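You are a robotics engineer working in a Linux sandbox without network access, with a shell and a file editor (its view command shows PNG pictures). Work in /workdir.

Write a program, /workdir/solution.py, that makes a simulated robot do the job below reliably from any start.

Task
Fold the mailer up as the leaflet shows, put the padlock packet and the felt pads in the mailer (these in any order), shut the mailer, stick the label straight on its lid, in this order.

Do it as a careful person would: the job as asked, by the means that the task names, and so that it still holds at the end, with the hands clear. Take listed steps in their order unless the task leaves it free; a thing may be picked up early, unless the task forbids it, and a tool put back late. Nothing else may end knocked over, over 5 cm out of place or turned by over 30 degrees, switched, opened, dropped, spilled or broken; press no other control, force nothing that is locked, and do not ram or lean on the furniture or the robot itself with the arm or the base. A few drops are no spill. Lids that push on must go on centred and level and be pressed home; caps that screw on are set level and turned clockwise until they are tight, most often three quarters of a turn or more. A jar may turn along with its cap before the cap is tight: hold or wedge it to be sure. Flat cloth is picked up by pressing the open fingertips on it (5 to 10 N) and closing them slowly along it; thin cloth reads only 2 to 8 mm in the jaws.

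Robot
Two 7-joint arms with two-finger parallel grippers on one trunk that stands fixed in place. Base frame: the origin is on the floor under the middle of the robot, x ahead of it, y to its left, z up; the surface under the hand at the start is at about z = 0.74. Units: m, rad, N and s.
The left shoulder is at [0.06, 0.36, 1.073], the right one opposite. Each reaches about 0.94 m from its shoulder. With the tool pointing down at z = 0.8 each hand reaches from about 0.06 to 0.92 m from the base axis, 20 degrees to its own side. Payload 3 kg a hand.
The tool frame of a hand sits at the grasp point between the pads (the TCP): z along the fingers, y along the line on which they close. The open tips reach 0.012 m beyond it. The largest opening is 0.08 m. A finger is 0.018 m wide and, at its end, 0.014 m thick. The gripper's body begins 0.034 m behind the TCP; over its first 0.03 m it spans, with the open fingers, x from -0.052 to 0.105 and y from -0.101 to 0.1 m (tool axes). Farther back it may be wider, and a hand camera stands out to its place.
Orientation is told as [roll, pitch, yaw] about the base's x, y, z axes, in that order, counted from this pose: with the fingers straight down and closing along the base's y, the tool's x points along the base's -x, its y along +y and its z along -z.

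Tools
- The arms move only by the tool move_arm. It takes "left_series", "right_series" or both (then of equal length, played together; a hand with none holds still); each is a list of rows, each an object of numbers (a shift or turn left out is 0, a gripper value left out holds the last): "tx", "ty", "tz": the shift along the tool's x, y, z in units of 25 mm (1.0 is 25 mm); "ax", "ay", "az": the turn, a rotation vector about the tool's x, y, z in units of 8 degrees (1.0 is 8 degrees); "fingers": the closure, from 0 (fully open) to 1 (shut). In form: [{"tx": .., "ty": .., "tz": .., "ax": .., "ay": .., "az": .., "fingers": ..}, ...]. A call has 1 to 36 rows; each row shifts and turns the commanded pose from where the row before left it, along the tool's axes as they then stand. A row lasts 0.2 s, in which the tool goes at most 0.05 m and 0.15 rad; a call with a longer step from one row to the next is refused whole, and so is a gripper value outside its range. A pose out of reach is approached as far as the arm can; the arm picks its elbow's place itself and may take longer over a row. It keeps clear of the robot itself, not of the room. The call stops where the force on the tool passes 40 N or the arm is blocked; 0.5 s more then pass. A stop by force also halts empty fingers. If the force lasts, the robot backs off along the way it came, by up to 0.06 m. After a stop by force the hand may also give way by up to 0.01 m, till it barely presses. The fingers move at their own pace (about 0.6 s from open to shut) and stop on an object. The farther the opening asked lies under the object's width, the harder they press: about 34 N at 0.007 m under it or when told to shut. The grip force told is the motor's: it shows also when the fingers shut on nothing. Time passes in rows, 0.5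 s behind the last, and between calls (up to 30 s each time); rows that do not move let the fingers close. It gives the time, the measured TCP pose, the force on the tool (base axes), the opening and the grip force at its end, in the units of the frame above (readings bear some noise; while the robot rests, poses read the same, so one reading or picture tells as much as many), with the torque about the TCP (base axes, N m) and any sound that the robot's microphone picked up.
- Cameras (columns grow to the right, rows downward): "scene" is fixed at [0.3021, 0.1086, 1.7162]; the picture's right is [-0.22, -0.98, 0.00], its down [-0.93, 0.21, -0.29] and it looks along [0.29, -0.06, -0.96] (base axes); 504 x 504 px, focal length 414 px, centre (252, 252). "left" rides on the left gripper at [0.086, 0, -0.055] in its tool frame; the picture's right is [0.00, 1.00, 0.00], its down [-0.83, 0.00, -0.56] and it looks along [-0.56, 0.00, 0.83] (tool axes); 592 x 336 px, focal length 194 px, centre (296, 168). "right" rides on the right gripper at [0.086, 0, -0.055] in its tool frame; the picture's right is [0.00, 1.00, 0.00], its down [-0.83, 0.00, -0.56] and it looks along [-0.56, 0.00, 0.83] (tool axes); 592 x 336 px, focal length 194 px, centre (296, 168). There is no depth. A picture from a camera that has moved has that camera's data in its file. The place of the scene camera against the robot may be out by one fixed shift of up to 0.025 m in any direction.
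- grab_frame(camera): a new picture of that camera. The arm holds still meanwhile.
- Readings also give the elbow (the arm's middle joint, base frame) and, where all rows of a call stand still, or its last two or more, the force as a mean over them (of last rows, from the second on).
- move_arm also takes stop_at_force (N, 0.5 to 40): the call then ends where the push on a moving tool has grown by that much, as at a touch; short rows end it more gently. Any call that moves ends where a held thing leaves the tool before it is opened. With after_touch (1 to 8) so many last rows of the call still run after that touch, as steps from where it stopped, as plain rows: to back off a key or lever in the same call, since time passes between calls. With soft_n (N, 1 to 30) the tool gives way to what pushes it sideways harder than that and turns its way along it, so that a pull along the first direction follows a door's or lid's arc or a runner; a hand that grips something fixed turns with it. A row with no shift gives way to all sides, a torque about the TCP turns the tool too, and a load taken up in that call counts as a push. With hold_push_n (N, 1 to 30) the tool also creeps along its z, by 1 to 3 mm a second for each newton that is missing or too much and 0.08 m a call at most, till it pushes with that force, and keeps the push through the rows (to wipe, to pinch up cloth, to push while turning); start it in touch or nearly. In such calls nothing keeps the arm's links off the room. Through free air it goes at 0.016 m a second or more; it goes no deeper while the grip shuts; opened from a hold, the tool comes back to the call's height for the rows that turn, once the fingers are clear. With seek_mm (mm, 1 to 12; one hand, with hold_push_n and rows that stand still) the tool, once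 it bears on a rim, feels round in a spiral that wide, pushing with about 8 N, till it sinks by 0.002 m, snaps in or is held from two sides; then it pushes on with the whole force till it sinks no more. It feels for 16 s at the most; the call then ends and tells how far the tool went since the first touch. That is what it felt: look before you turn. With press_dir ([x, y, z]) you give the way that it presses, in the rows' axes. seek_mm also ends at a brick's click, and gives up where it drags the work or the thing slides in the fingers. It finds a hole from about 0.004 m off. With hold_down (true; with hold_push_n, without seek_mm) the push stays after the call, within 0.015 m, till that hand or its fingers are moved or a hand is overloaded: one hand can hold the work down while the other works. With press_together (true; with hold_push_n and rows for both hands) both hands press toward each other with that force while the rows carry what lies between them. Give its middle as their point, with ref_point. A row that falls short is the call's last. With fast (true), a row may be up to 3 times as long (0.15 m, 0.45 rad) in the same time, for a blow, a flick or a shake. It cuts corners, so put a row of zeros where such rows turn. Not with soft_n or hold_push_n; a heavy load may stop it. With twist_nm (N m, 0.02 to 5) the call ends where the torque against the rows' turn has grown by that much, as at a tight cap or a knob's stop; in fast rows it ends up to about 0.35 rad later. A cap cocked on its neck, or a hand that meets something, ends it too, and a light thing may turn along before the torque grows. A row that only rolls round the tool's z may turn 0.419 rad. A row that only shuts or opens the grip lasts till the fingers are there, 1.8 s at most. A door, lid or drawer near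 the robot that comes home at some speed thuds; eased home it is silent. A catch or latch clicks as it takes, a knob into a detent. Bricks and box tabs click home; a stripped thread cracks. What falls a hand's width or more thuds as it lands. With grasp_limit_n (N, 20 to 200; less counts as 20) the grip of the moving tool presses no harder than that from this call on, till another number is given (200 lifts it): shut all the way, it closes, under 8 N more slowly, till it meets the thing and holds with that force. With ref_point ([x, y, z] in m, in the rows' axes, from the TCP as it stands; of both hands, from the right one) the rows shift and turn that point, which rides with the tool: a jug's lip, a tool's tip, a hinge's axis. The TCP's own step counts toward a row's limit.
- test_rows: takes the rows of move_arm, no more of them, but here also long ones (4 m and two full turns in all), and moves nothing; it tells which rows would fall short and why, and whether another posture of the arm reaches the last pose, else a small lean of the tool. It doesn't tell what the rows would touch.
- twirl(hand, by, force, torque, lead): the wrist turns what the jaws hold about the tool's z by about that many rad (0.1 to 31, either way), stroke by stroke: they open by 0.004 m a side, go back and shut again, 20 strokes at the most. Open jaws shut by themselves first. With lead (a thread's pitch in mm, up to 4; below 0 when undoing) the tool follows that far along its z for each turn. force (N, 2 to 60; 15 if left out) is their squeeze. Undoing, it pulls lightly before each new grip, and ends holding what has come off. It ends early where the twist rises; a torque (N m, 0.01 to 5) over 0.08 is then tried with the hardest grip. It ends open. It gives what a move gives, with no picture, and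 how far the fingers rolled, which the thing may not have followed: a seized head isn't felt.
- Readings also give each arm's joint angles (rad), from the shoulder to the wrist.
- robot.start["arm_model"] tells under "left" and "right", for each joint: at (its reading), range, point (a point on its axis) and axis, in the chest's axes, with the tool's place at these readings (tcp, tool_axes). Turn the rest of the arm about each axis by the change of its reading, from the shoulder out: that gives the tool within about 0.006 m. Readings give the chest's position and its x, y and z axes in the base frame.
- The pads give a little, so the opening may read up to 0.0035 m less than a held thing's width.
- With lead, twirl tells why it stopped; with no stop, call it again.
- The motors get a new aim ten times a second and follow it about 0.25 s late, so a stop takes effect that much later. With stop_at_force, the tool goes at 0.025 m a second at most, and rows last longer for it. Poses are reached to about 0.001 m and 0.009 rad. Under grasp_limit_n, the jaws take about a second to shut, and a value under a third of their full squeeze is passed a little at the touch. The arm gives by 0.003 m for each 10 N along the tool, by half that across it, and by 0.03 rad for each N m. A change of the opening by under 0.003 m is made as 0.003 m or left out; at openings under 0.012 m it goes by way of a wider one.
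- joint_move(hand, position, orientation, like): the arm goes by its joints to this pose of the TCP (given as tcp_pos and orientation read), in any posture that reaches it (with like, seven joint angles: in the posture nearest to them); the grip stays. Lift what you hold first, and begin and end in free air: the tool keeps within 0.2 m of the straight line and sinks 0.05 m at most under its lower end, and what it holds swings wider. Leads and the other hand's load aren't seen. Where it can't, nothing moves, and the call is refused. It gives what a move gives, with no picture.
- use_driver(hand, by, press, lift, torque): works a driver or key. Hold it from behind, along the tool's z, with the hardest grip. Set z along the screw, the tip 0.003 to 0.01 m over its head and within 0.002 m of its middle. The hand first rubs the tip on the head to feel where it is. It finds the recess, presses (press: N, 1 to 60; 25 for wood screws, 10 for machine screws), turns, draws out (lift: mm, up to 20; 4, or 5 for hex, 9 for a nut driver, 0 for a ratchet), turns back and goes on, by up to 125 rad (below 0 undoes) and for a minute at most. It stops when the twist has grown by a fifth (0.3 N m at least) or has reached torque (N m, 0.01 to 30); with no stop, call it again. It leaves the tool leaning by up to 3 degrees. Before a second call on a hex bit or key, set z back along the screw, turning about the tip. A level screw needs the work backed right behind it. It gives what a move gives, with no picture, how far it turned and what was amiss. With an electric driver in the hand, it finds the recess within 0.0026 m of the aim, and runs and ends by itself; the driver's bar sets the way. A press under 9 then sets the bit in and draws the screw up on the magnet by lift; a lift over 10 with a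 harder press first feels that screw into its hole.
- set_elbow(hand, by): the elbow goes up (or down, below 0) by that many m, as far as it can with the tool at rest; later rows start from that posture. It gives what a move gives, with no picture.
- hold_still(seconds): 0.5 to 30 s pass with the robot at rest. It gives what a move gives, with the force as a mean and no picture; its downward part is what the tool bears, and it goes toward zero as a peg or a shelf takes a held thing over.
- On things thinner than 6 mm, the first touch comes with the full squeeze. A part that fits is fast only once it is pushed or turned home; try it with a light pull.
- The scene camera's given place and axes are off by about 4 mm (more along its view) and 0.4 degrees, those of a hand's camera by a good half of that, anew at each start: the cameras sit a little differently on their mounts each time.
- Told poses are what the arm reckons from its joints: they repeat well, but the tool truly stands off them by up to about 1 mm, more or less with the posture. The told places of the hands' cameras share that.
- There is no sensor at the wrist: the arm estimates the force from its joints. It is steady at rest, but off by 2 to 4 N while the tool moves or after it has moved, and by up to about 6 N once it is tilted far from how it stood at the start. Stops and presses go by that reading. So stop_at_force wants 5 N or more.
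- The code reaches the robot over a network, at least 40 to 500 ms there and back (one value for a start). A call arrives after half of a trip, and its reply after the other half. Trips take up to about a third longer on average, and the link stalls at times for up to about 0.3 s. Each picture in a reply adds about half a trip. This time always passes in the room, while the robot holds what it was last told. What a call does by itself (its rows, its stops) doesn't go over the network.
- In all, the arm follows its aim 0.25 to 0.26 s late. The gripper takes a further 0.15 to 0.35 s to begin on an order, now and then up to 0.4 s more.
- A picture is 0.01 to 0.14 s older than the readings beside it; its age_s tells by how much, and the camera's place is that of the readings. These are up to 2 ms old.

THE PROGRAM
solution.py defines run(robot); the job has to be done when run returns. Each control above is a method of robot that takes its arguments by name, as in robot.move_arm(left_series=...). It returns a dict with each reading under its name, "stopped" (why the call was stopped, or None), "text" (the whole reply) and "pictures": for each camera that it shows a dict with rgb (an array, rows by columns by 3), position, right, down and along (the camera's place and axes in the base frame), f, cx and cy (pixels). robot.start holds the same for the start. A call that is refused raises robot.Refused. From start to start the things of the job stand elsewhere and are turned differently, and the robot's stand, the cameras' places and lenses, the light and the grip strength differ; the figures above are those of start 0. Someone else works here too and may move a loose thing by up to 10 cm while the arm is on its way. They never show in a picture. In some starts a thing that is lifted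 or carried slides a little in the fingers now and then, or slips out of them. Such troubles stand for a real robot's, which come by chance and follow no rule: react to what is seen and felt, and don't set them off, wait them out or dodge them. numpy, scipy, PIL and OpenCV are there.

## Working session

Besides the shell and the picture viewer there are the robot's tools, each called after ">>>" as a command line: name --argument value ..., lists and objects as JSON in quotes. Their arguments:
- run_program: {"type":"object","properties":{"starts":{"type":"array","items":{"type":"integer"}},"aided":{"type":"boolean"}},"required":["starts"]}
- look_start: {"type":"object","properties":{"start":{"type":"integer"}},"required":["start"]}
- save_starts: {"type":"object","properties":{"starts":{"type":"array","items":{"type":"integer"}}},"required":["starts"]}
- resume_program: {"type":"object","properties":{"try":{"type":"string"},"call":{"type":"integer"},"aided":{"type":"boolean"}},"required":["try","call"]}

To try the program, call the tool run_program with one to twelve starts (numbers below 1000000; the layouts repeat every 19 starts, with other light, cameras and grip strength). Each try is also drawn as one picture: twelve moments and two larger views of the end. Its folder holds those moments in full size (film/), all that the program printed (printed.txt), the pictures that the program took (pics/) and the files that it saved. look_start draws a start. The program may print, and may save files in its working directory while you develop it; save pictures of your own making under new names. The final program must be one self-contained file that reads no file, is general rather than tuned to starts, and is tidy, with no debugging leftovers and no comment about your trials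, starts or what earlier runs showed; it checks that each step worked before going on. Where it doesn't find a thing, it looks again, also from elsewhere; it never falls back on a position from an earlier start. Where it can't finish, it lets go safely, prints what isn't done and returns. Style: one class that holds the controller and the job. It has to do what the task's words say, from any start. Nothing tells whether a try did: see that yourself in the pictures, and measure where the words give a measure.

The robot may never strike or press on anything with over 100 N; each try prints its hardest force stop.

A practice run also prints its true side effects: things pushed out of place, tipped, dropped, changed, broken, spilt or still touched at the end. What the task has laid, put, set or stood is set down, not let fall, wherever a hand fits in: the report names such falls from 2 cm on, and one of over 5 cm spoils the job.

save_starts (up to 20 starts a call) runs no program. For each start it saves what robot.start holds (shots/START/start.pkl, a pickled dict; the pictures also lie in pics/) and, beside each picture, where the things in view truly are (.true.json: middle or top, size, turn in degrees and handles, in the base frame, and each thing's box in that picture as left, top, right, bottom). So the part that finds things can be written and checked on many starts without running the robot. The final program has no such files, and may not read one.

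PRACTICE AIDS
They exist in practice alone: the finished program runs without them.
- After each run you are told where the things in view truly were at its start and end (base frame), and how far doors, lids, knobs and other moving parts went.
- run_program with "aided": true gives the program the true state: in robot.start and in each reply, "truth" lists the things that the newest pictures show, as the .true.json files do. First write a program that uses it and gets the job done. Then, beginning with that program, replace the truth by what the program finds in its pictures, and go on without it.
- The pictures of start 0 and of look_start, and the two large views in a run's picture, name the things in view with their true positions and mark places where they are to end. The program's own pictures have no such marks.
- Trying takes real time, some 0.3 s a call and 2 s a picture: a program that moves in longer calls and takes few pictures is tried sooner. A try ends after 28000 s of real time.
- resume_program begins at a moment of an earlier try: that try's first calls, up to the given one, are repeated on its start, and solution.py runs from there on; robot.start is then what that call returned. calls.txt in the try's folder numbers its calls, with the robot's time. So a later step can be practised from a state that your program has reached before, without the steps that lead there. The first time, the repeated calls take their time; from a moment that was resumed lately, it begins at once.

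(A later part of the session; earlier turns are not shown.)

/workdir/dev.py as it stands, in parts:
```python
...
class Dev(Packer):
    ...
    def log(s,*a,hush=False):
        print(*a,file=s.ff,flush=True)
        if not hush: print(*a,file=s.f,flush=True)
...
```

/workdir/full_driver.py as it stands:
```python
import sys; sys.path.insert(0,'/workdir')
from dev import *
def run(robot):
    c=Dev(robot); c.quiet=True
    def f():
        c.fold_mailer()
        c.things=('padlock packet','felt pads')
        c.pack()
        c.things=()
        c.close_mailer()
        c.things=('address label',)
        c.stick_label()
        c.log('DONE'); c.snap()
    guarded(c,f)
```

>>> run_program --starts '[5]' --aided true

```text
start 5: the program ran to its end; ended at 176 s after 91 calls; force stops 1, the hardest at 40 N; side effects: none; picture: runs/052_start5/film.png
truly, at the start (base frame, m): mailer middle [0.364, -0.017, 0.741], turned -96.0 degrees; padlock packet middle [0.432, 0.333, 0.765], turned 16.0 degrees; mailer inside top [0.368, -0.017, 0.743], turned -96.0 degrees; felt pads middle [0.411, 0.431, 0.763], turned 7.0 degrees; address label middle [0.569, -0.284, 0.815], turned -114.0 degrees; mailer tuck flap middle [0.627, -0.047, 0.741], turned to -0.0 degrees (shut 90.0, open 0.0); mailer right lid wing middle [0.53, -0.147, 0.741], turned to 0.0 degrees (shut 90.0, open 0.0); mailer leaflet middle [0.82, -0.002, 0.873], turned -87.0 degrees; mailer lid middle [0.542, -0.037, 0.741], turned to -0.0 degrees (shut 90.0, open 0.0); label feeder middle [0.606, -0.301, 0.777], turned -114.0 degrees; order board middle [0.422, 0.382, 0.747], turned 12.0 degrees; mailer right back ear middle [0.439, -0.147, 0.741], turned to 0.0 degrees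 (shut 90.0, open 0.0); mailer back wall middle [0.454, -0.027, 0.741], turned to -0.0 degrees (shut 90.0, open 0.0); mailer left lid wing middle [0.555, 0.072, 0.741], turned to 0.0 degrees (shut 90.0, open 0.0); mailer left inner wall middle [0.386, 0.181, 0.741], turned to 0.0 degrees (shut 90.0, open 0.0); mailer left wall top middle [0.382, 0.147, 0.741], turned to 0.0 degrees (shut 90.0, open 0.0)
truly, at the end (base frame, m): mailer middle [0.364, -0.017, 0.741], turned -96.0 degrees; padlock packet middle [0.424, 0.354, 0.765], turned 8.0 degrees; mailer inside top [0.368, -0.017, 0.743], turned -96.0 degrees; felt pads middle [0.411, 0.436, 0.763], turned 7.0 degrees; address label middle [0.569, -0.284, 0.815], turned -114.0 degrees; order board middle [0.422, 0.382, 0.747], turned 12.0 degrees; mailer left inner wall middle [0.386, 0.181, 0.741], turned to 0.0 degrees (shut 90.0, open 0.0); mailer left wall top middle [0.382, 0.147, 0.741], turned to 0.0 degrees (shut 90.0, open 0.0); mailer right inner wall middle [0.341, -0.215, 0.741], turned to 0.0 degrees (shut 90.0, open 0.0); mailer right wall top middle [0.345, -0.181, 0.741], turned to 0.0 degrees (shut 90.0, open 0.0); mailer left outer wall middle [0.379, 0.112, 0.741], turned to -0.0 degrees (shut 90.0, open 0.0); mailer right outer wall middle [0.349, -0.146, 0.741], turned to -0.0 degrees (shut 90.0, open 0.0); mailer right back ear middle [0.439, -0.147, 0.741], turned to 0.0 degrees (shut 90.0, open 0.0); mailer left back ear middle [0.466, 0.093, 0.741], turned to 0.0 degrees (shut 90.0, open 0.0); mailer right front ear middle [0.262, -0.127, 0.741], turned to -0.0 degrees (shut 90.0, open 0.0); mailer left front ear middle [0.289, 0.113, 0.741], turned to -0.0 degrees (shut 90.0, open 0.0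)
truly, parts that move: mailer tuck flap turns from 90 (shut) to 0 (open) degrees: -0 at the start, -0 to -0 on the way, -0 at the end; mailer right lid wing turns from 90 (shut) to 0 (open) degrees: 0 at the start, 0 to 0 on the way, 0 at the end; mailer lid turns from 90 (shut) to 0 (open) degrees: -0 at the start, -0 to -0 on the way, -0 at the end; mailer right back ear turns from 90 (shut) to 0 (open) degrees: 0 at the start, 0 to 0 on the way, 0 at the end; mailer back wall turns from 90 (shut) to 0 (open) degrees: -0 at the start, -0 to -0 on the way, -0 at the end; mailer left lid wing turns from 90 (shut) to 0 (open) degrees: 0 at the start, 0 to 0 on the way, 0 at the end; mailer left inner wall turns from 90 (shut) to 0 (open) degrees: 0 at the start, 0 to 0 on the way, 0 at the end; mailer left wall top turns from 90 (shut) to 0 (open) degrees: 0 at the start, 0 to 0 on the way, 0 at the end
```

```bash
cd /workdir && ./lg 052_start5 "crowded" 120 200 | sed -E 's/ ~?box\[[^]]*\] t0//' | grep -E -A1 "crowded|push_apart|==|EXC|DONE" | grep -v -E "^--|swing|find_packet" | cut -c1-130
```

```text
   (crowded)  pad[-402 10 25|13 t0] fel[-454 -4 23|13 t0]
37  68.8 push_apart:939 L[-455 -4 58]
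38  71.4 push_apart:940 L[-455 -5 44] STOP row 9 (left hand): the force on the tool changed by as much as was as
39  75.7 push_apart:942 L[-410 7 45]
         pad[-375 16 25|13 t0] fel[-453 -3 23|13 t0]
40  77.2 push_apart:943 L[-410 6 114]
         pad[-374 16 25|13 t0] fel[-453 -3 23|13 t0]
== pick_packet -> False  pad[-374 16 25|13 t0] fel[-453 -3 23|13 t0] #40
== pick_packet -> True  pad[-373 15 103|13 t0] fel[-453 -3 23|13 t0] #50
51  95.8 f:21 L[-372 16 55] g47.6/37N
== pick_packet -> True  pad[-373 16 103|13 t0] fel[-453 -3 23|13 t0] #63
64 120.2 f:17 L[-391 12 55] g47.6/38N
   (crowded)  pad[-404 10 25|13 t0] fel[-456 -4 23|13 t0]
75 143.2 push_apart:939 L[-458 -5 57]
76 145.8 push_apart:940 L[-458 -5 44] STOP row 9 (left hand): the force on the tool changed by as much as was as
77 150.1 push_apart:942 L[-413 6 45]
         pad[-378 18 25|14 t0] fel[-456 -4 23|13 t0]
78 151.8 push_apart:943 L[-413 6 114]
         pad[-377 18 25|14 t0] fel[-456 -4 23|13 t0]
== pick_packet -> False  pad[-377 18 25|14 t0] fel[-456 -4 23|13 t0] #78
== pick_packet -> True  pad[-376 17 104|14 t0] fel[-456 -4 23|13 t0] #88
89 170.1 f:21 L[-376 17 55] g47.6/38N
DONE
```

```bash
cd /workdir && grep "limit at" runs/052_start5/log.txt | cut -c1-120; cp full_driver.py solution.py; cat > chk <<'E'
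#!/bin/bash
# chk NNN: anything unusual in the logs of a batch
cd /workdir; grep -E "EXC|DONE|limit at|blocked|reach|-> False|label_on_lid|thud|left the tool|push_apart" runs/$1_*/log.txt | grep -v "roll_inner.*left the tool" | sed -E 's#runs/[0-9]+_start##; s#/log.txt##; s/~?[lr](FE|BE|OW|WT|IW|WG)=(8[5-9]|9[0-4]|-?[0-4]) //g; s/~?(FW|BW)=(89|90|91) //g; s/the force on the tool passed its limit//' | cut -c1-${2:-200} | awk -F: '/label_on_lid/{l[$1]=$0;next} /DONE/{print l[$1],"DONE";next} {print}'
E
chmod +x chk
```

```text
21  37.7 pick_packet:968 L[-355 28 26] g72.0 STOP row 16 (left hand): the force on the tool passed its limit at 40 N (t
```

>>> run_program --starts '[25,26,29,30,32,35,36,37]' --aided true

```text
start 25: the program ran to its end; ended at 590 s after 253 calls; force stops 0; side effects: none; picture: runs/053_start25/film.png
truly, at the start (base frame, m): mailer middle [0.384, 0.053, 0.741], turned -71.0 degrees; padlock packet middle [0.574, 0.46, 0.765], turned -167.0 degrees; mailer inside top [0.388, 0.055, 0.743], turned -71.0 degrees; felt pads middle [0.589, 0.361, 0.763], turned -176.0 degrees; address label middle [0.557, -0.241, 0.815], turned -77.0 degrees; order board middle [0.581, 0.41, 0.747], turned -171.0 degrees; mailer right outer wall middle [0.426, -0.07, 0.741], turned to -0.0 degrees (shut 90.0, open 0.0); mailer right wall top middle [0.437, -0.103, 0.741], turned to 0.0 degrees (shut 90.0, open 0.0); mailer right front ear middle [0.338, -0.09, 0.741], turned to -0.0 degrees (shut 90.0, open 0.0); mailer right inner wall middle [0.448, -0.135, 0.741], turned to 0.0 degrees (shut 90.0, open 0.0); mailer left inner wall middle [0.32, 0.242, 0.741], turned to 0.0 degrees (shut 90.0, open 0.0); mailer left back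 ear middle [0.43, 0.197, 0.741], turned to 0.0 degrees (shut 90.0, open 0.0); mailer right back ear middle [0.507, -0.033, 0.741], turned to 0.0 degrees (shut 90.0, open 0.0); mailer left lid wing middle [0.519, 0.216, 0.741], turned to 0.0 degrees (shut 90.0, open 0.0); mailer left wall top middle [0.331, 0.209, 0.741], turned to 0.0 degrees (shut 90.0, open 0.0); mailer front wall middle [0.298, 0.024, 0.741], turned to 0.0 degrees (shut 90.0, open 0.0)
truly, at the end (base frame, m): mailer middle [0.447, 0.002, 0.741], turned -90.0 degrees; padlock packet middle [0.449, -0.031, 0.754], turned 179.0 degrees; mailer inside top [0.451, 0.002, 0.743], turned -90.0 degrees; felt pads middle [0.435, 0.294, 0.749], turned -178.0 degrees; address label middle [0.557, -0.241, 0.815], turned -77.0 degrees; mailer left wall top middle [0.448, 0.097, 0.804], turned to 92.1 degrees (shut 90.0, open 0.0); mailer left outer wall middle [0.448, 0.1, 0.773], turned to 89.6 degrees (shut 90.0, open 0.0); order board middle [0.581, 0.41, 0.747], turned -171.0 degrees; mailer left lid wing middle [0.551, 0.111, 0.842], turned to 0.0 degrees (shut 90.0, open 0.0); mailer right lid wing middle [0.55, -0.109, 0.842], turned to -1.2 degrees (shut 90.0, open 0.0); mailer left inner wall middle [0.448, 0.093, 0.773], turned to 87.2 degrees (shut 90.0, open 0.0); label feeder middle [0.597, -0.232, 0.777], turned -77.0 degrees; mailer right wall top middle [0.446, -0.094, 0.804], turned to 93.1 degrees (shut 90.0, open 0.0); mailer right outer wall middle [0.446, -0.097, 0.773], turned to 89.6 degrees (shut 90.0, open 0.0); mailer right inner wall middle [0.446, -0.09, 0.773], turned to 86.2 degrees (shut 90.0, open 0.0); mailer tuck flap middle [0.59, 0.001, 0.907], turned to 56.1 degrees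 (shut 90.0, open 0.0)
truly, parts that move: mailer right outer wall turns from 90 (shut) to 0 (open) degrees: -0 at the start, -0 to 90.4 on the way, 89.6 at the end; mailer right wall top turns from 90 (shut) to 0 (open) degrees: 0 at the start, 0 to 99 on the way, 93.1 at the end; mailer right front ear turns from 90 (shut) to 0 (open) degrees: -0 at the start, -59.5 to 149.1 on the way, 89.5 at the end; mailer right inner wall turns from 90 (shut) to 0 (open) degrees: 0 at the start, 0 to 110.4 on the way, 86.2 at the end; mailer left inner wall turns from 90 (shut) to 0 (open) degrees: 0 at the start, 0 to 111 on the way, 87.2 at the end; mailer left back ear turns from 90 (shut) to 0 (open) degrees: 0 at the start, -7.7 to 148.4 on the way, 89.5 at the end; mailer right back ear turns from 90 (shut) to 0 (open) degrees: 0 at the start, -7.7 to 163.1 on the way, 89.5 at the end; mailer left lid wing turns from 90 (shut) to 0 (open) degrees: 0 at the start, 0 to 0 on the way, 0 at the end

start 26: the program ran to its end; ended at 740 s after 281 calls; force stops 0; side effects: none; picture: runs/053_start26/film.png
truly, at the start (base frame, m): mailer middle [0.493, -0.064, 0.741], turned -111.0 degrees; padlock packet middle [0.606, 0.304, 0.765], turned -102.0 degrees; mailer inside top [0.497, -0.066, 0.743], turned -111.0 degrees; felt pads middle [0.702, 0.276, 0.763], turned -111.0 degrees; address label middle [0.627, -0.362, 0.815], turned -122.0 degrees; order board middle [0.654, 0.29, 0.747], turned -106.0 degrees; mailer left inner wall middle [0.565, 0.121, 0.741], turned to 0.0 degrees (shut 90.0, open 0.0); mailer left wall top middle [0.553, 0.089, 0.741], turned to 0.0 degrees (shut 90.0, open 0.0); mailer right back ear middle [0.532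, -0.21, 0.741], turned to 0.0 degrees (shut 90.0, open 0.0); mailer left front ear middle [0.454, 0.081, 0.741], turned to -0.0 degrees (shut 90.0, open 0.0); mailer right outer wall middle [0.446, -0.186, 0.741], turned to -0.0 degrees (shut 90.0, open 0.0); mailer right wall top middle [0.433, -0.218, 0.741], turned to 0.0 degrees (shut 90.0, open 0.0); mailer right lid wing middle [0.621, -0.233, 0.741], turned to 0.0 degrees (shut 90.0, open 0.0); mailer left outer wall middle [0.54, 0.057, 0.741], turned to -0.0 degrees (shut 90.0, open 0.0); mailer back wall middle [0.578, -0.097, 0.741], turned to -0.0 degrees (shut 90.0, open 0.0); mailer right inner wall middle [0.421, -0.25, 0.741], turned to 0.0 degrees (shut 90.0, open 0.0)
truly, at the end (base frame, m): address label middle [0.627, -0.362, 0.815], turned -122.0 degrees; mailer left wall top middle [0.438, 0.072, 0.804], turned to 91.7 degrees (shut 90.0, open 0.0); mailer left outer wall middle [0.438, 0.076, 0.773], turned to 89.6 degrees (shut 90.0, open 0.0); mailer left lid wing middle [0.438, 0.065, 0.779], turned to 89.0 degrees (shut 90.0, open 0.0); mailer left inner wall middle [0.438, 0.069, 0.773], turned to 87.7 degrees (shut 90.0, open 0.0); mailer lid middle [0.44, -0.023, 0.802], turned to 91.2 degrees (shut 90.0, open 0.0); label feeder middle [0.661, -0.383, 0.777], turned -122.0 degrees; mailer back wall middle [0.498, -0.022, 0.773], turned to 91.0 degrees (shut 90.0, open 0.0); order board middle [0.654, 0.29, 0.747], turned -106.0 degrees; mailer tuck flap middle [0.383, -0.024, 0.772], turned to 88.3 degrees (shut 90.0, open 0.0); mailer front wall middle [0.38, -0.024, 0.773], turned to 89.3 degrees (shut 90.0, open 0.0); mailer right wall top middle [0.441, -0.118, 0.804], turned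 to 92.8 degrees (shut 90.0, open 0.0); mailer right lid wing middle [0.442, -0.11, 0.779], turned to 89.0 degrees (shut 90.0, open 0.0); mailer right inner wall middle [0.441, -0.114, 0.773], turned to 86.5 degrees (shut 90.0, open 0.0); mailer right outer wall middle [0.441, -0.121, 0.773], turned to 89.6 degrees (shut 90.0, open 0.0); orange t-shirt middle [0.721, -0.671, 0.772], its own corners (two of the hem, then the upper outer ends) [[0.636, -0.685, 0.742], [0.713, -0.667, 0.741], [0.769, -0.769, 0.741], [0.664, -0.597, 0.741]], the middle of its top edge [0.811, -0.699, 0.742], 20% lying open
truly, parts that move: mailer left inner wall turns from 90 (shut) to 0 (open) degrees: 0 at the start, 0 to 110.4 on the way, 87.7 at the end; mailer left wall top turns from 90 (shut) to 0 (open) degrees: 0 at the start, 0 to 98.9 on the way, 91.7 at the end; mailer right back ear turns from 90 (shut) to 0 (open) degrees: 0 at the start, -6.3 to 159.6 on the way, 89.5 at the end; mailer left front ear turns from 90 (shut) to 0 (open) degrees: -0 at the start, -58.9 to 151.2 on the way, 89.5 at the end; mailer right outer wall turns from 90 (shut) to 0 (open) degrees: -0 at the start, -0 to 90.4 on the way, 89.6 at the end; mailer right wall top turns from 90 (shut) to 0 (open) degrees: 0 at the start, 0 to 99.2 on the way, 92.8 at the end; mailer right lid wing turns from 90 (shut) to 0 (open) degrees: 0 at the start, -0.6 to 152.4 on the way, 89 at the end; mailer left outer wall turns from 90 (shut) to 0 (open) degrees: -0 at the start, -0 to 90.4 on the way, 89.6 at the end

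start 29: the program ran to its end; ended at 789 s after 310 calls; force stops 0; side effects: none; picture: runs/053_start29/film.png
truly, at the start (base frame, m): mailer middle [0.436, 0.004, 0.741], turned -72.0 degrees; padlock packet middle [0.646, 0.385, 0.765], turned -38.0 degrees; mailer inside top [0.44, 0.005, 0.743], turned -72.0 degrees; felt pads middle [0.712, 0.459, 0.763], turned -47.0 degrees; address label middle [0.589, -0.303, 0.815], turned -112.0 degrees; mailer right wall top middle [0.486, -0.153, 0.741], turned to 0.0 degrees (shut 90.0, open 0.0); mailer right inner wall middle [0.497, -0.186, 0.741], turned to 0.0 degrees (shut 90.0, open 0.0); mailer right outer wall middle [0.476, -0.12, 0.741], turned to -0.0 degrees (shut 90.0, open 0.0); mailer right back ear middle [0.558, -0.085, 0.741], turned to 0.0 degrees (shut 90.0, open 0.0); order board middle [0.679, 0.422, 0.747], turned -42.0 degrees; mailer right front ear middle [0.388, -0.139, 0.741], turned to -0.0 degrees (shut 90.0, open 0.0); label feeder middle [0.627, -0.318, 0.777], turned -112.0 degrees; mailer right lid wing middle [0.641, -0.047, 0.741], turned to 0.0 degrees (shut 90.0, open 0.0); mailer back wall middle [0.522, 0.031, 0.741], turned to -0.0 degrees (shut 90.0, open 0.0); mailer front wall middle [0.35, -0.024, 0.741], turned to 0.0 degrees (shut 90.0, open 0.0); mailer lid middle [0.607, 0.058, 0.741], turned to -0.0 degrees (shut 90.0, open 0.0)
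truly, at the end (base frame, m): address label middle [0.453, -0.025, 0.804], turned -89.0 degrees; mailer lid middle [0.453, -0.003, 0.802], turned to 91.5 degrees (shut 90.0, open 0.0); mailer right wall top middle [0.453, -0.098, 0.804], turned to 92.9 degrees (shut 90.0, open 0.0); mailer back wall middle [0.511, -0.002, 0.773], turned to 90.8 degrees (shut 90.0, open 0.0); mailer right lid wing middle [0.454, -0.09, 0.779], turned to 89.0 degrees (shut 90.0, open 0.0); mailer right inner wall middle [0.453, -0.094, 0.773], turned to 86.4 degrees (shut 90.0, open 0.0); mailer left wall top middle [0.451, 0.092, 0.804], turned to 92.0 degrees (shut 90.0, open 0.0); mailer right outer wall middle [0.453, -0.101, 0.773], turned to 89.6 degrees (shut 90.0, open 0.0); mailer tuck flap middle [0.396, -0.003, 0.772], turned to 88.1 degrees (shut 90.0, open 0.0); mailer front wall middle [0.393, -0.003, 0.773], turned to 89.4 degrees (shut 90.0, open 0.0); mailer right front ear middle [0.42, -0.098, 0.772], turned to 89.5 degrees (shut 90.0, open 0.0); mailer left lid wing middle [0.452, 0.085, 0.779], turned to 89.0 degrees (shut 90.0, open 0.0); mailer left inner wall middle [0.451, 0.089, 0.773], turned to 87.3 degrees (shut 90.0, open 0.0); mailer left outer wall middle [0.451, 0.096, 0.773], turned to 89.6 degrees (shut 90.0, open 0.0); mailer left front ear middle [0.418, 0.092, 0.772], turned to 89.5 degrees (shut 90.0, open 0.0); label feeder middle [0.627, -0.318, 0.777], turned -112.0 degrees
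truly, parts that move: mailer right wall top turns from 90 (shut) to 0 (open) degrees: 0 at the start, 0 to 99.4 on the way, 92.9 at the end; mailer right inner wall turns from 90 (shut) to 0 (open) degrees: 0 at the start, 0 to 110.7 on the way, 86.4 at the end; mailer right outer wall turns from 90 (shut) to 0 (open) degrees: -0 at the start, -0 to 90.4 on the way, 89.6 at the end; mailer right back ear turns from 90 (shut) to 0 (open) degrees: 0 at the start, -6.3 to 158.4 on the way, 89.5 at the end; mailer right front ear turns from 90 (shut) to 0 (open) degrees: -0 at the start, -59.4 to 150.8 on the way, 89.5 at the end; mailer right lid wing turns from 90 (shut) to 0 (open) degrees: 0 at the start, 0 to 151.1 on the way, 89 at the end; mailer back wall turns from 90 (shut) to 0 (open) degrees: -0 at the start, -0 to 137.9 on the way, 90.8 at the end; mailer front wall turns from 90 (shut) to 0 (open) degrees: 0 at the start, 0 to 156.8 on the way, 89.4 at the end

start 30: the program ran to its end; ended at 768 s after 326 calls; force stops 0; side effects: none; picture: runs/053_start30/film.png
truly, at the start (base frame, m): mailer middle [0.471, -0.02, 0.741], turned -94.0 degrees; padlock packet middle [0.522, 0.407, 0.765], turned -151.0 degrees; mailer inside top [0.475, -0.02, 0.743], turned -94.0 degrees; felt pads middle [0.565, 0.316, 0.763], turned -160.0 degrees; address label middle [0.605, -0.344, 0.815], turned -97.0 degrees; order board middle [0.543, 0.361, 0.747], turned -155.0 degrees; mailer right lid wing middle [0.642, -0.143, 0.741], turned to 0.0 degrees (shut 90.0, open 0.0); mailer left inner wall middle [0.485, 0.179, 0.741], turned to 0.0 degrees (shut 90.0, open 0.0); mailer right back ear middle [0.551, -0.147, 0.741], turned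 to 0.0 degrees (shut 90.0, open 0.0); mailer left wall top middle [0.483, 0.145, 0.741], turned to 0.0 degrees (shut 90.0, open 0.0); mailer lid middle [0.65, -0.033, 0.741], turned to -0.0 degrees (shut 90.0, open 0.0); mailer tuck flap middle [0.735, -0.039, 0.741], turned to -0.0 degrees (shut 90.0, open 0.0); mailer left back ear middle [0.568, 0.095, 0.741], turned to 0.0 degrees (shut 90.0, open 0.0); mailer back wall middle [0.561, -0.026, 0.741], turned to -0.0 degrees (shut 90.0, open 0.0); label feeder middle [0.645, -0.348, 0.777], turned -97.0 degrees; mailer left outer wall middle [0.48, 0.11, 0.741], turned to -0.0 degrees (shut 90.0, open 0.0)
truly, at the end (base frame, m): mailer middle [0.472, -0.001, 0.741], turned -90.0 degrees; address label middle [0.471, -0.02, 0.804], turned -89.0 degrees; mailer lid middle [0.473, -0.001, 0.802], turned to 91.5 degrees (shut 90.0, open 0.0); mailer right wall top middle [0.473, -0.096, 0.804], turned to 92.7 degrees (shut 90.0, open 0.0); mailer back wall middle [0.531, 0.0, 0.773], turned to 90.8 degrees (shut 90.0, open 0.0); mailer right lid wing middle [0.474, -0.088, 0.779], turned to 89.4 degrees (shut 90.0, open 0.0); mailer right inner wall middle [0.473, -0.092, 0.773], turned to 86.6 degrees (shut 90.0, open 0.0); mailer left wall top middle [0.471, 0.095, 0.804], turned to 91.5 degrees (shut 90.0, open 0.0); mailer right outer wall middle [0.473, -0.099, 0.773], turned to 89.6 degrees (shut 90.0, open 0.0); mailer tuck flap middle [0.416, -0.001, 0.772], turned to 88.1 degrees (shut 90.0, open 0.0); mailer front wall middle [0.413, -0.001, 0.773], turned to 89.4 degrees (shut 90.0, open 0.0); mailer right front ear middle [0.44, -0.096, 0.772], turned to 89.5 degrees (shut 90.0, open 0.0); mailer left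 lid wing middle [0.472, 0.087, 0.779], turned to 89.0 degrees (shut 90.0, open 0.0); mailer left inner wall middle [0.471, 0.091, 0.773], turned to 87.9 degrees (shut 90.0, open 0.0); mailer left outer wall middle [0.471, 0.098, 0.773], turned to 89.6 degrees (shut 90.0, open 0.0); mailer left front ear middle [0.438, 0.094, 0.772], turned to 89.5 degrees (shut 90.0, open 0.0)
truly, parts that move: mailer right lid wing turns from 90 (shut) to 0 (open) degrees: 0 at the start, 0 to 158 on the way, 89.4 at the end; mailer left inner wall turns from 90 (shut) to 0 (open) degrees: 0 at the start, 0 to 110.8 on the way, 87.9 at the end; mailer right back ear turns from 90 (shut) to 0 (open) degrees: 0 at the start, -5 to 158.9 on the way, 89.5 at the end; mailer left wall top turns from 90 (shut) to 0 (open) degrees: 0 at the start, 0 to 99.4 on the way, 91.5 at the end; mailer lid turns from 90 (shut) to 0 (open) degrees: -0 at the start, -87.8 to 91.5 on the way, 91.5 at the end; mailer tuck flap turns from 90 (shut) to 0 (open) degrees: -0 at the start, -1.4 to 113.4 on the way, 88.1 at the end; mailer left back ear turns from 90 (shut) to 0 (open) degrees: 0 at the start, -5 to 147.1 on the way, 89.5 at the end; mailer back wall turns from 90 (shut) to 0 (open) degrees: -0 at the start, -0 to 137.2 on the way, 90.8 at the end

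start 32: the program ran to its end; ended at 739 s after 308 calls; force stops 0; side effects: none; picture: runs/053_start32/film.png
truly, at the start (base frame, m): mailer middle [0.431, -0.013, 0.741], turned -106.0 degrees; padlock packet middle [0.626, 0.302, 0.765], turned 82.0 degrees; mailer inside top [0.435, -0.015, 0.743], turned -106.0 degrees; felt pads middle [0.528, 0.322, 0.763], turned 73.0 degrees; address label middle [0.554, -0.355, 0.815], turned -61.0 degrees; order board middle [0.577, 0.312, 0.747], turned 78.0 degrees; mailer left inner wall middle [0.484, 0.178, 0.741], turned to 0.0 degrees (shut 90.0, open 0.0); mailer left wall top middle [0.475, 0.145, 0.741], turned to 0.0 degrees (shut 90.0, open 0.0); mailer left outer wall middle [0.466, 0.112, 0.741], turned to -0.0 degrees (shut 90.0, open 0.0); mailer right lid wing middle [0.575, -0.168, 0.741], turned to 0.0 degrees (shut 90.0, open 0.0); mailer left front ear middle [0.377, 0.127, 0.741], turned to -0.0 degrees (shut 90.0, open 0.0); label feeder middle [0.59, -0.335, 0.777], turned -61.0 degrees; mailer left back ear middle [0.549, 0.079, 0.741], turned to 0.0 degrees (shut 90.0, open 0.0); mailer tuck flap middle [0.686, -0.084, 0.741], turned to -0.0 degrees (shut 90.0, open 0.0); mailer lid middle [0.604, -0.062, 0.741], turned to -0.0 degrees (shut 90.0, open 0.0); mailer leaflet middle [0.837, -0.034, 0.873], turned -85.0 degrees
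truly, at the end (base frame, m): address label middle [0.448, -0.041, 0.804], turned -89.0 degrees; mailer lid middle [0.448, -0.021, 0.802], turned to 91.5 degrees (shut 90.0, open 0.0); mailer right wall top middle [0.449, -0.116, 0.804], turned to 92.8 degrees (shut 90.0, open 0.0); mailer back wall middle [0.506, -0.02, 0.773], turned to 90.8 degrees (shut 90.0, open 0.0); mailer right lid wing middle [0.449, -0.109, 0.779], turned to 89.0 degrees (shut 90.0, open 0.0); mailer right inner wall middle [0.449, -0.113, 0.773], turned to 86.6 degrees (shut 90.0, open 0.0); mailer left wall top middle [0.446, 0.074, 0.804], turned to 91.6 degrees (shut 90.0, open 0.0); mailer tuck flap middle [0.391, -0.022, 0.772], turned to 88.1 degrees (shut 90.0, open 0.0); mailer right outer wall middle [0.449, -0.12, 0.773], turned to 89.6 degrees (shut 90.0, open 0.0); mailer front wall middle [0.388, -0.022, 0.773], turned to 89.4 degrees (shut 90.0, open 0.0); mailer right front ear middle [0.416, -0.117, 0.772], turned to 89.5 degrees (shut 90.0, open 0.0); mailer left lid wing middle [0.447, 0.066, 0.779], turned to 89.0 degrees (shut 90.0, open 0.0); mailer left inner wall middle [0.446, 0.07, 0.773], turned to 87.7 degrees (shut 90.0, open 0.0); mailer left outer wall middle [0.446, 0.077, 0.773], turned to 89.6 degrees (shut 90.0, open 0.0); mailer left front ear middle [0.413, 0.073, 0.772], turned to 89.5 degrees (shut 90.0, open 0.0); order board middle [0.577, 0.312, 0.747], turned 78.0 degrees
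truly, parts that move: mailer left inner wall turns from 90 (shut) to 0 (open) degrees: 0 at the start, 0 to 110.8 on the way, 87.7 at the end; mailer left wall top turns from 90 (shut) to 0 (open) degrees: 0 at the start, 0 to 99.2 on the way, 91.6 at the end; mailer left outer wall turns from 90 (shut) to 0 (open) degrees: -0 at the start, -0 to 90.4 on the way, 89.6 at the end; mailer right lid wing turns from 90 (shut) to 0 (open) degrees: 0 at the start, 0 to 152.6 on the way, 89 at the end; mailer left front ear turns from 90 (shut) to 0 (open) degrees: -0 at the start, -58.4 to 149.6 on the way, 89.5 at the end; mailer left back ear turns from 90 (shut) to 0 (open) degrees: 0 at the start, -6.2 to 148.2 on the way, 89.5 at the end; mailer tuck flap turns from 90 (shut) to 0 (open) degrees: -0 at the start, -1.3 to 112.4 on the way, 88.1 at the end; mailer lid turns from 90 (shut) to 0 (open) degrees: -0 at the start, -88.3 to 91.5 on the way, 91.5 at the end

start 35: the program ran to its end; ended at 730 s after 306 calls; force stops 0; side effects: none; picture: runs/053_start35/film.png
truly, at the start (base frame, m): mailer middle [0.41, -0.054, 0.741], turned -102.0 degrees; padlock packet middle [0.535, 0.275, 0.765], turned 84.0 degrees; mailer inside top [0.414, -0.055, 0.743], turned -102.0 degrees; felt pads middle [0.437, 0.293, 0.763], turned 75.0 degrees; address label middle [0.557, -0.362, 0.815], turned -120.0 degrees; order board middle [0.486, 0.284, 0.747], turned 80.0 degrees; mailer right lid wing middle [0.563, -0.2, 0.741], turned to 0.0 degrees (shut 90.0, open 0.0); label feeder middle [0.592, -0.382, 0.777], turned -120.0 degrees; mailer tuck flap middle [0.669, -0.11, 0.741], turned to -0.0 degrees (shut 90.0, open 0.0); mailer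 lid middle [0.586, -0.092, 0.741], turned to -0.0 degrees (shut 90.0, open 0.0); mailer right back ear middle [0.472, -0.192, 0.741], turned to 0.0 degrees (shut 90.0, open 0.0); mailer leaflet middle [0.902, -0.077, 0.873], turned -74.0 degrees; mailer back wall middle [0.499, -0.073, 0.741], turned to -0.0 degrees (shut 90.0, open 0.0); mailer left inner wall middle [0.452, 0.14, 0.741], turned to 0.0 degrees (shut 90.0, open 0.0); mailer left lid wing middle [0.61, 0.015, 0.741], turned to 0.0 degrees (shut 90.0, open 0.0); mailer left wall top middle [0.445, 0.107, 0.741], turned to 0.0 degrees (shut 90.0, open 0.0)
truly, at the end (base frame, m): address label middle [0.452, -0.062, 0.804], turned -89.0 degrees; mailer lid middle [0.451, -0.039, 0.802], turned to 91.5 degrees (shut 90.0, open 0.0); mailer right wall top middle [0.452, -0.134, 0.804], turned to 93.3 degrees (shut 90.0, open 0.0); mailer back wall middle [0.509, -0.038, 0.773], turned to 90.8 degrees (shut 90.0, open 0.0); mailer right lid wing middle [0.453, -0.126, 0.779], turned to 89.0 degrees (shut 90.0, open 0.0); mailer right inner wall middle [0.452, -0.13, 0.773], turned to 86.0 degrees (shut 90.0, open 0.0); mailer left wall top middle [0.448, 0.056, 0.804], turned to 91.4 degrees (shut 90.0, open 0.0); mailer right outer wall middle [0.452, -0.138, 0.773], turned to 89.6 degrees (shut 90.0, open 0.0); mailer tuck flap middle [0.394, -0.04, 0.772], turned to 88.1 degrees (shut 90.0, open 0.0); mailer front wall middle [0.391, -0.04, 0.773], turned to 89.4 degrees (shut 90.0, open 0.0); mailer right front ear middle [0.419, -0.135, 0.772], turned to 89.5 degrees (shut 90.0, open 0.0); mailer left lid wing middle [0.449, 0.048, 0.779], turned to 89.0 degrees (shut 90.0, open 0.0); mailer left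 inner wall middle [0.448, 0.052, 0.773], turned to 87.9 degrees (shut 90.0, open 0.0); mailer left outer wall middle [0.448, 0.059, 0.773], turned to 89.6 degrees (shut 90.0, open 0.0); mailer left front ear middle [0.415, 0.055, 0.772], turned to 89.5 degrees (shut 90.0, open 0.0); order board middle [0.486, 0.284, 0.747], turned 80.0 degrees
truly, parts that move: mailer right lid wing turns from 90 (shut) to 0 (open) degrees: 0 at the start, 0 to 152.6 on the way, 89 at the end; mailer tuck flap turns from 90 (shut) to 0 (open) degrees: -0 at the start, -1.3 to 114.5 on the way, 88.1 at the end; mailer lid turns from 90 (shut) to 0 (open) degrees: -0 at the start, -87.6 to 91.5 on the way, 91.5 at the end; mailer right back ear turns from 90 (shut) to 0 (open) degrees: 0 at the start, -4.3 to 159.5 on the way, 89.5 at the end; mailer back wall turns from 90 (shut) to 0 (open) degrees: -0 at the start, -0 to 136.8 on the way, 90.8 at the end; mailer left inner wall turns from 90 (shut) to 0 (open) degrees: 0 at the start, 0 to 111.3 on the way, 87.9 at the end; mailer left lid wing turns from 90 (shut) to 0 (open) degrees: 0 at the start, 0 to 154.6 on the way, 89 at the end; mailer left wall top turns from 90 (shut) to 0 (open) degrees: 0 at the start, 0 to 99.1 on the way, 91.4 at the end

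start 36: the program ran to its end; ended at 720 s after 299 calls; force stops 0; side effects: none; picture: runs/053_start36/film.png
truly, at the start (base frame, m): mailer middle [0.463, 0.022, 0.741], turned -99.0 degrees; padlock packet middle [0.749, 0.363, 0.765], turned 82.0 degrees; mailer inside top [0.467, 0.021, 0.743], turned -99.0 degrees; felt pads middle [0.651, 0.384, 0.763], turned 73.0 degrees; address label middle [0.656, -0.293, 0.815], turned -62.0 degrees; mailer right back ear middle [0.533, -0.111, 0.741], turned to 0.0 degrees (shut 90.0, open 0.0); mailer right outer wall middle [0.443, -0.106, 0.741], turned to -0.0 degrees (shut 90.0, open 0.0); mailer right wall top middle [0.438, -0.141, 0.741], turned to 0.0 degrees (shut 90.0, open 0.0); mailer right lid wing middle [0.624, -0.115, 0.741], turned to 0.0 degrees (shut 90.0, open 0.0); mailer back wall middle [0.553, 0.008, 0.741], turned to -0.0 degrees (shut 90.0, open 0.0); mailer right inner wall middle [0.433, -0.175, 0.741], turned to 0.0 degrees (shut 90.0, open 0.0); mailer lid middle [0.641, -0.005, 0.741], turned to -0.0 degrees (shut 90.0, open 0.0); mailer right front ear middle [0.357, -0.084, 0.741], turned to -0.0 degrees (shut 90.0, open 0.0); mailer left inner wall middle [0.493, 0.219, 0.741], turned to 0.0 degrees (shut 90.0, open 0.0); order board middle [0.7, 0.373, 0.747], turned 78.0 degrees; label feeder middle [0.692, -0.274, 0.777], turned -62.0 degrees
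truly, at the end (base frame, m): address label middle [0.656, -0.293, 0.815], turned -62.0 degrees; mailer left wall top middle [0.45, 0.092, 0.804], turned to 92.7 degrees (shut 90.0, open 0.0); mailer left outer wall middle [0.45, 0.096, 0.773], turned to 89.6 degrees (shut 90.0, open 0.0); mailer left lid wing middle [0.45, 0.085, 0.779], turned to 89.0 degrees (shut 90.0, open 0.0); mailer left inner wall middle [0.45, 0.089, 0.773], turned to 86.6 degrees (shut 90.0, open 0.0); mailer lid middle [0.45, -0.003, 0.802], turned to 91.2 degrees (shut 90.0, open 0.0); label feeder middle [0.692, -0.274, 0.777], turned -62.0 degrees; mailer back wall middle [0.508, -0.003, 0.773], turned to 91.1 degrees (shut 90.0, open 0.0); mailer front wall middle [0.39, -0.003, 0.773], turned to 89.3 degrees (shut 90.0, open 0.0); order board middle [0.7, 0.373, 0.747], turned 78.0 degrees; mailer right wall top middle [0.45, -0.098, 0.804], turned to 92.9 degrees (shut 90.0, open 0.0); mailer right lid wing middle [0.451, -0.09, 0.779], turned to 89.0 degrees (shut 90.0, open 0.0); mailer right inner wall middle [0.45, -0.094, 0.773], turned to 86.4 degrees (shut 90.0, open 0.0); mailer right outer wall middle [0.45, -0.101, 0.773], turned to 89.6 degrees (shut 90.0, open 0.0)
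truly, parts that move: mailer right back ear turns from 90 (shut) to 0 (open) degrees: 0 at the start, -6.7 to 159.5 on the way, 89.5 at the end; mailer right outer wall turns from 90 (shut) to 0 (open) degrees: -0 at the start, -0 to 90.4 on the way, 89.6 at the end; mailer right wall top turns from 90 (shut) to 0 (open) degrees: 0 at the start, 0 to 99.1 on the way, 92.9 at the end; mailer right lid wing turns from 90 (shut) to 0 (open) degrees: 0 at the start, 0 to 152.2 on the way, 89 at the end; mailer back wall turns from 90 (shut) to 0 (open) degrees: -0 at the start, -0 to 138.1 on the way, 91.1 at the end; mailer right inner wall turns from 90 (shut) to 0 (open) degrees: 0 at the start, 0 to 110.7 on the way, 86.4 at the end; mailer lid turns from 90 (shut) to 0 (open) degrees: -0 at the start, -87 to 91.2 on the way, 91.2 at the end; mailer right front ear turns from 90 (shut) to 0 (open) degrees: -0 at the start, -56.7 to 149.9 on the way, 89.5 at the end

start 37: the program ran to its end; ended at 806 s after 307 calls; force stops 0; side effects: none; picture: runs/053_start37/film.png
truly, at the start (base frame, m): mailer middle [0.45, 0.028, 0.741], turned -94.0 degrees; padlock packet middle [0.638, 0.342, 0.765], turned 91.0 degrees; mailer inside top [0.454, 0.028, 0.743], turned -94.0 degrees; felt pads middle [0.538, 0.348, 0.763], turned 82.0 degrees; address label middle [0.572, -0.342, 0.815], turned -115.0 degrees; order board middle [0.588, 0.345, 0.747], turned 87.0 degrees; label feeder middle [0.609, -0.359, 0.777], turned -115.0 degrees; mailer right lid wing middle [0.622, -0.095, 0.741], turned to 0.0 degrees (shut 90.0, open 0.0); mailer right back ear middle [0.53, -0.1, 0.741], turned to 0.0 degrees (shut 90.0, open 0.0); mailer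 left inner wall middle [0.465, 0.226, 0.741], turned to 0.0 degrees (shut 90.0, open 0.0); mailer left wall top middle [0.462, 0.192, 0.741], turned to 0.0 degrees (shut 90.0, open 0.0); mailer right inner wall middle [0.436, -0.171, 0.741], turned to 0.0 degrees (shut 90.0, open 0.0); mailer right wall top middle [0.438, -0.137, 0.741], turned to 0.0 degrees (shut 90.0, open 0.0); mailer left back ear middle [0.548, 0.142, 0.741], turned to 0.0 degrees (shut 90.0, open 0.0); mailer leaflet middle [0.901, -0.067, 0.873], turned -95.0 degrees; mailer right outer wall middle [0.441, -0.102, 0.741], turned to -0.0 degrees (shut 90.0, open 0.0)
truly, at the end (base frame, m): address label middle [0.444, -0.022, 0.804], turned -90.0 degrees; mailer lid middle [0.445, 0.002, 0.802], turned to 91.5 degrees (shut 90.0, open 0.0); mailer right wall top middle [0.443, -0.093, 0.804], turned to 92.7 degrees (shut 90.0, open 0.0); mailer back wall middle [0.503, 0.002, 0.773], turned to 90.8 degrees (shut 90.0, open 0.0); mailer right lid wing middle [0.444, -0.085, 0.779], turned to 89.0 degrees (shut 90.0, open 0.0); mailer right inner wall middle [0.443, -0.089, 0.773], turned to 86.6 degrees (shut 90.0, open 0.0); mailer right outer wall middle [0.443, -0.096, 0.773], turned to 89.6 degrees (shut 90.0, open 0.0); mailer left wall top middle [0.445, 0.097, 0.804], turned to 91.5 degrees (shut 90.0, open 0.0); mailer tuck flap middle [0.388, 0.003, 0.772], turned to 88.1 degrees (shut 90.0, open 0.0); mailer front wall middle [0.385, 0.003, 0.773], turned to 89.4 degrees (shut 90.0, open 0.0); mailer right front ear middle [0.41, -0.093, 0.772], turned to 89.5 degrees (shut 90.0, open 0.0); mailer left lid wing middle [0.446, 0.09, 0.779], turned to 89.0 degrees (shut 90.0, open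 0.0); mailer left inner wall middle [0.445, 0.094, 0.773], turned to 87.9 degrees (shut 90.0, open 0.0); mailer left outer wall middle [0.445, 0.101, 0.773], turned to 89.6 degrees (shut 90.0, open 0.0); mailer left front ear middle [0.412, 0.098, 0.772], turned to 89.5 degrees (shut 90.0, open 0.0); order board middle [0.588, 0.345, 0.747], turned 87.0 degrees
truly, parts that move: mailer right lid wing turns from 90 (shut) to 0 (open) degrees: 0 at the start, 0 to 150.2 on the way, 89 at the end; mailer right back ear turns from 90 (shut) to 0 (open) degrees: 0 at the start, -8.2 to 161 on the way, 89.5 at the end; mailer left inner wall turns from 90 (shut) to 0 (open) degrees: 0 at the start, 0 to 110.4 on the way, 87.9 at the end; mailer left wall top turns from 90 (shut) to 0 (open) degrees: 0 at the start, 0 to 99.3 on the way, 91.5 at the end; mailer right inner wall turns from 90 (shut) to 0 (open) degrees: 0 at the start, 0 to 110.3 on the way, 86.6 at the end; mailer right wall top turns from 90 (shut) to 0 (open) degrees: 0 at the start, 0 to 99.2 on the way, 92.7 at the end; mailer left back ear turns from 90 (shut) to 0 (open) degrees: 0 at the start, -8.2 to 146.3 on the way, 89.5 at the end; mailer right outer wall turns from 90 (shut) to 0 (open) degrees: -0 at the start, -0 to 90.4 on the way, 89.6 at the end
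```

```bash
cd /workdir; ./chk 053
```

```text
25:216 537.9 lay_packet:981 L[-247 -18 115] g27.4 STOP row 5 (left hand): the held thing left the tool; the commanded pose i
25:== lay_packet -> False LID=-49 TF=56 pad[33 1 14|179 t0] fel[-292 -14 9|-178 t0] box[-0 -1 1|0] t0: call 222, t=544
25:== pick_packet -> False ~LID=-49 ~TF=56 pad[33 1 14|179 t0] fel[-292 -14 9|-178 t0] box[-0 -1 1|0] t0: call 227, t=551
25:== pick_packet -> False ~LID=-49 ~TF=56 pad[33 1 14|179 t0] fel[-292 -14 9|-178 t0] box[-0 -1 1|0] t0: call 232, t=558
25:== pick_packet -> False ~LID=-49 ~TF=56 pad[33 1 14|179 t0] fel[-292 -14 9|-178 t0] box[-0 -1 1|0] t0: call 237, t=565
25:== pick_packet -> False ~LID=-49 ~TF=56 pad[33 1 14|179 t0] fel[-292 -14 9|-178 t0] box[-0 -1 1|0] t0: call 242, t=573
25:== pick_packet -> False ~LID=-49 ~TF=56 pad[33 1 14|179 t0] fel[-292 -14 9|-178 t0] box[-0 -1 1|0] t0: call 247, t=582
25:== pick_packet -> False ~LID=-49 ~TF=56 pad[33 1 14|179 t0] fel[-292 -14 9|-178 t0] box[-0 -1 1|0] t0: call 252, t=589
25:EXC Trouble('the felt pads cannot be laid in the mailer') [('f', 8), ('wrap', 82), ('pack', 995)]
26:EXC Trouble('the label cannot be found') [('f', 12), ('stick_label', 1160), ('wrap', 82), ('pick_label', 1117), ('find_label', 1113)]
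29:120 324.5 roll_inner_w:888 L[-94 -9 41] g26.4 | left hand out of reach, : row 1 (row 1: the arm can't take that pose from this posture; short by 0.0 m and 0.052 rad)
29:== label_on_lid -> [23.4  1.2  0.2] LID=92 TF=88 add[22 0 64|0 t2] box[-0 -0 1|0] t0: call 309, t=786 DONE
30:55 120.8 fold_back_wa:702 L[-45 150 89] | left hand out of reach, : row 10 (row 10: the arm is stretched; short by 0.01 m and 0.0 rad)
30:190 489.5 pick_packet:973 L[-406 61 104] g3.3 STOP row 9 (left hand): the held thing left the tool; the commanded pose i
30:== lay_packet -> False LID=-48 TF=57 pad[-405 63 25|-151 t0] fel[-314 105 23|-160 t0] box[-1 -1 1|-0] t0: call 198, t=500
30:== label_on_lid -> [18.9 -0.7 -0.3] LID=92 TF=88 add[19 -2 64|1 t2] box[-0 -0 1|-0] t0: call 325, t=766 DONE
32:== label_on_lid -> [20.2  0.9  1.2] TF=88 LID=92 add[20 -0 64|0 t2] box[0 -1 1|0] t0: call 307, t=738 DONE
35:== label_on_lid -> [22.6  1.5  0.5] TF=88 LID=92 add[23 1 64|-0 t2] box[-0 -1 1|-0] t0: call 305, t=729 DONE
36:== pick_packet -> False LID=-47 TF=56 pad[-361 252 25|82 t0] fel[-384 191 23|73 t0] box[-1 -2 1|0] t0: call 187, t=485
36:194 500.0 push_apart:940 L[-370 186 44] STOP row 10 (left hand): the force on the tool changed by as much as was a
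36:== pick_packet -> False ~LID=-47 TF=56 pad[-359 269 25|83 t0] fel[-383 190 23|73 t0] box[-1 -2 1|0] t0: call 196, t=506
36:EXC Trouble('the label cannot be found') [('f', 12), ('stick_label', 1160), ('wrap', 82), ('pick_label', 1117), ('find_label', 1113)]
37:== label_on_lid -> [22.9  1.   1.1] LID=92 TF=88 add[22 1 64|0 t2] box[-2 0 1|-1] t0: call 306, t=803 DONE
```

```bash
cd /workdir && for s in 25 26 36; do ls runs/053_start$s/p*.png | tail -9 | xargs -n1 basename | tr '\n' ' '; echo; done; ./lg 053_start25 "^222" 10 170 full
python3 - <<'E'
import glob
from PIL import Image
import numpy as np
F=sorted(glob.glob('/workdir/runs/053_start25/p*left*.png'))[-4:-2]+sorted(glob.glob('/workdir/runs/053_start26/p*right*.png'))[-4::3]+sorted(glob.glob('/workdir/runs/053_start36/p*right*.png'))[-4::3]
A=[np.array(Image.open(f)) for f in F]; print(F)
Image.fromarray(np.vstack([np.hstack(A[i:i+2]) for i in range(0,6,2)])).save('/workdir/v/a.png')
E
```

```text
p48_left_L948.png p49_left_L82.png p50_left_L948.png p51_left_L82.png p52_left_L948.png p53_left_L82.png p54_left_L948.png p55_left_L82.png p56_scene_exc.png 
p47_left_L153.png p48_right_L153.png p49_left_L153.png p50_right_L153.png p51_right_L1117.png p52_right_L1117.png p53_right_L1117.png p54_right_L1117.png p55_scene_exc.png 
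p51_left_L153.png p52_right_L153.png p53_left_L153.png p54_right_L153.png p55_right_L1117.png p56_right_L1117.png p57_right_L1117.png p58_right_L1117.png p59_scene_exc.png 
['/workdir/runs/053_start25/p52_left_L948.png', '/workdir/runs/053_start25/p53_left_L82.png', '/workdir/runs/053_start26/p51_right_L1117.png', '/workdir/runs/053_start26/p54_right_L1117.png', '/workdir/runs/053_start36/p55_right_L1117.png', '/workdir/runs/053_start36/p58_right_L1117.png']
```

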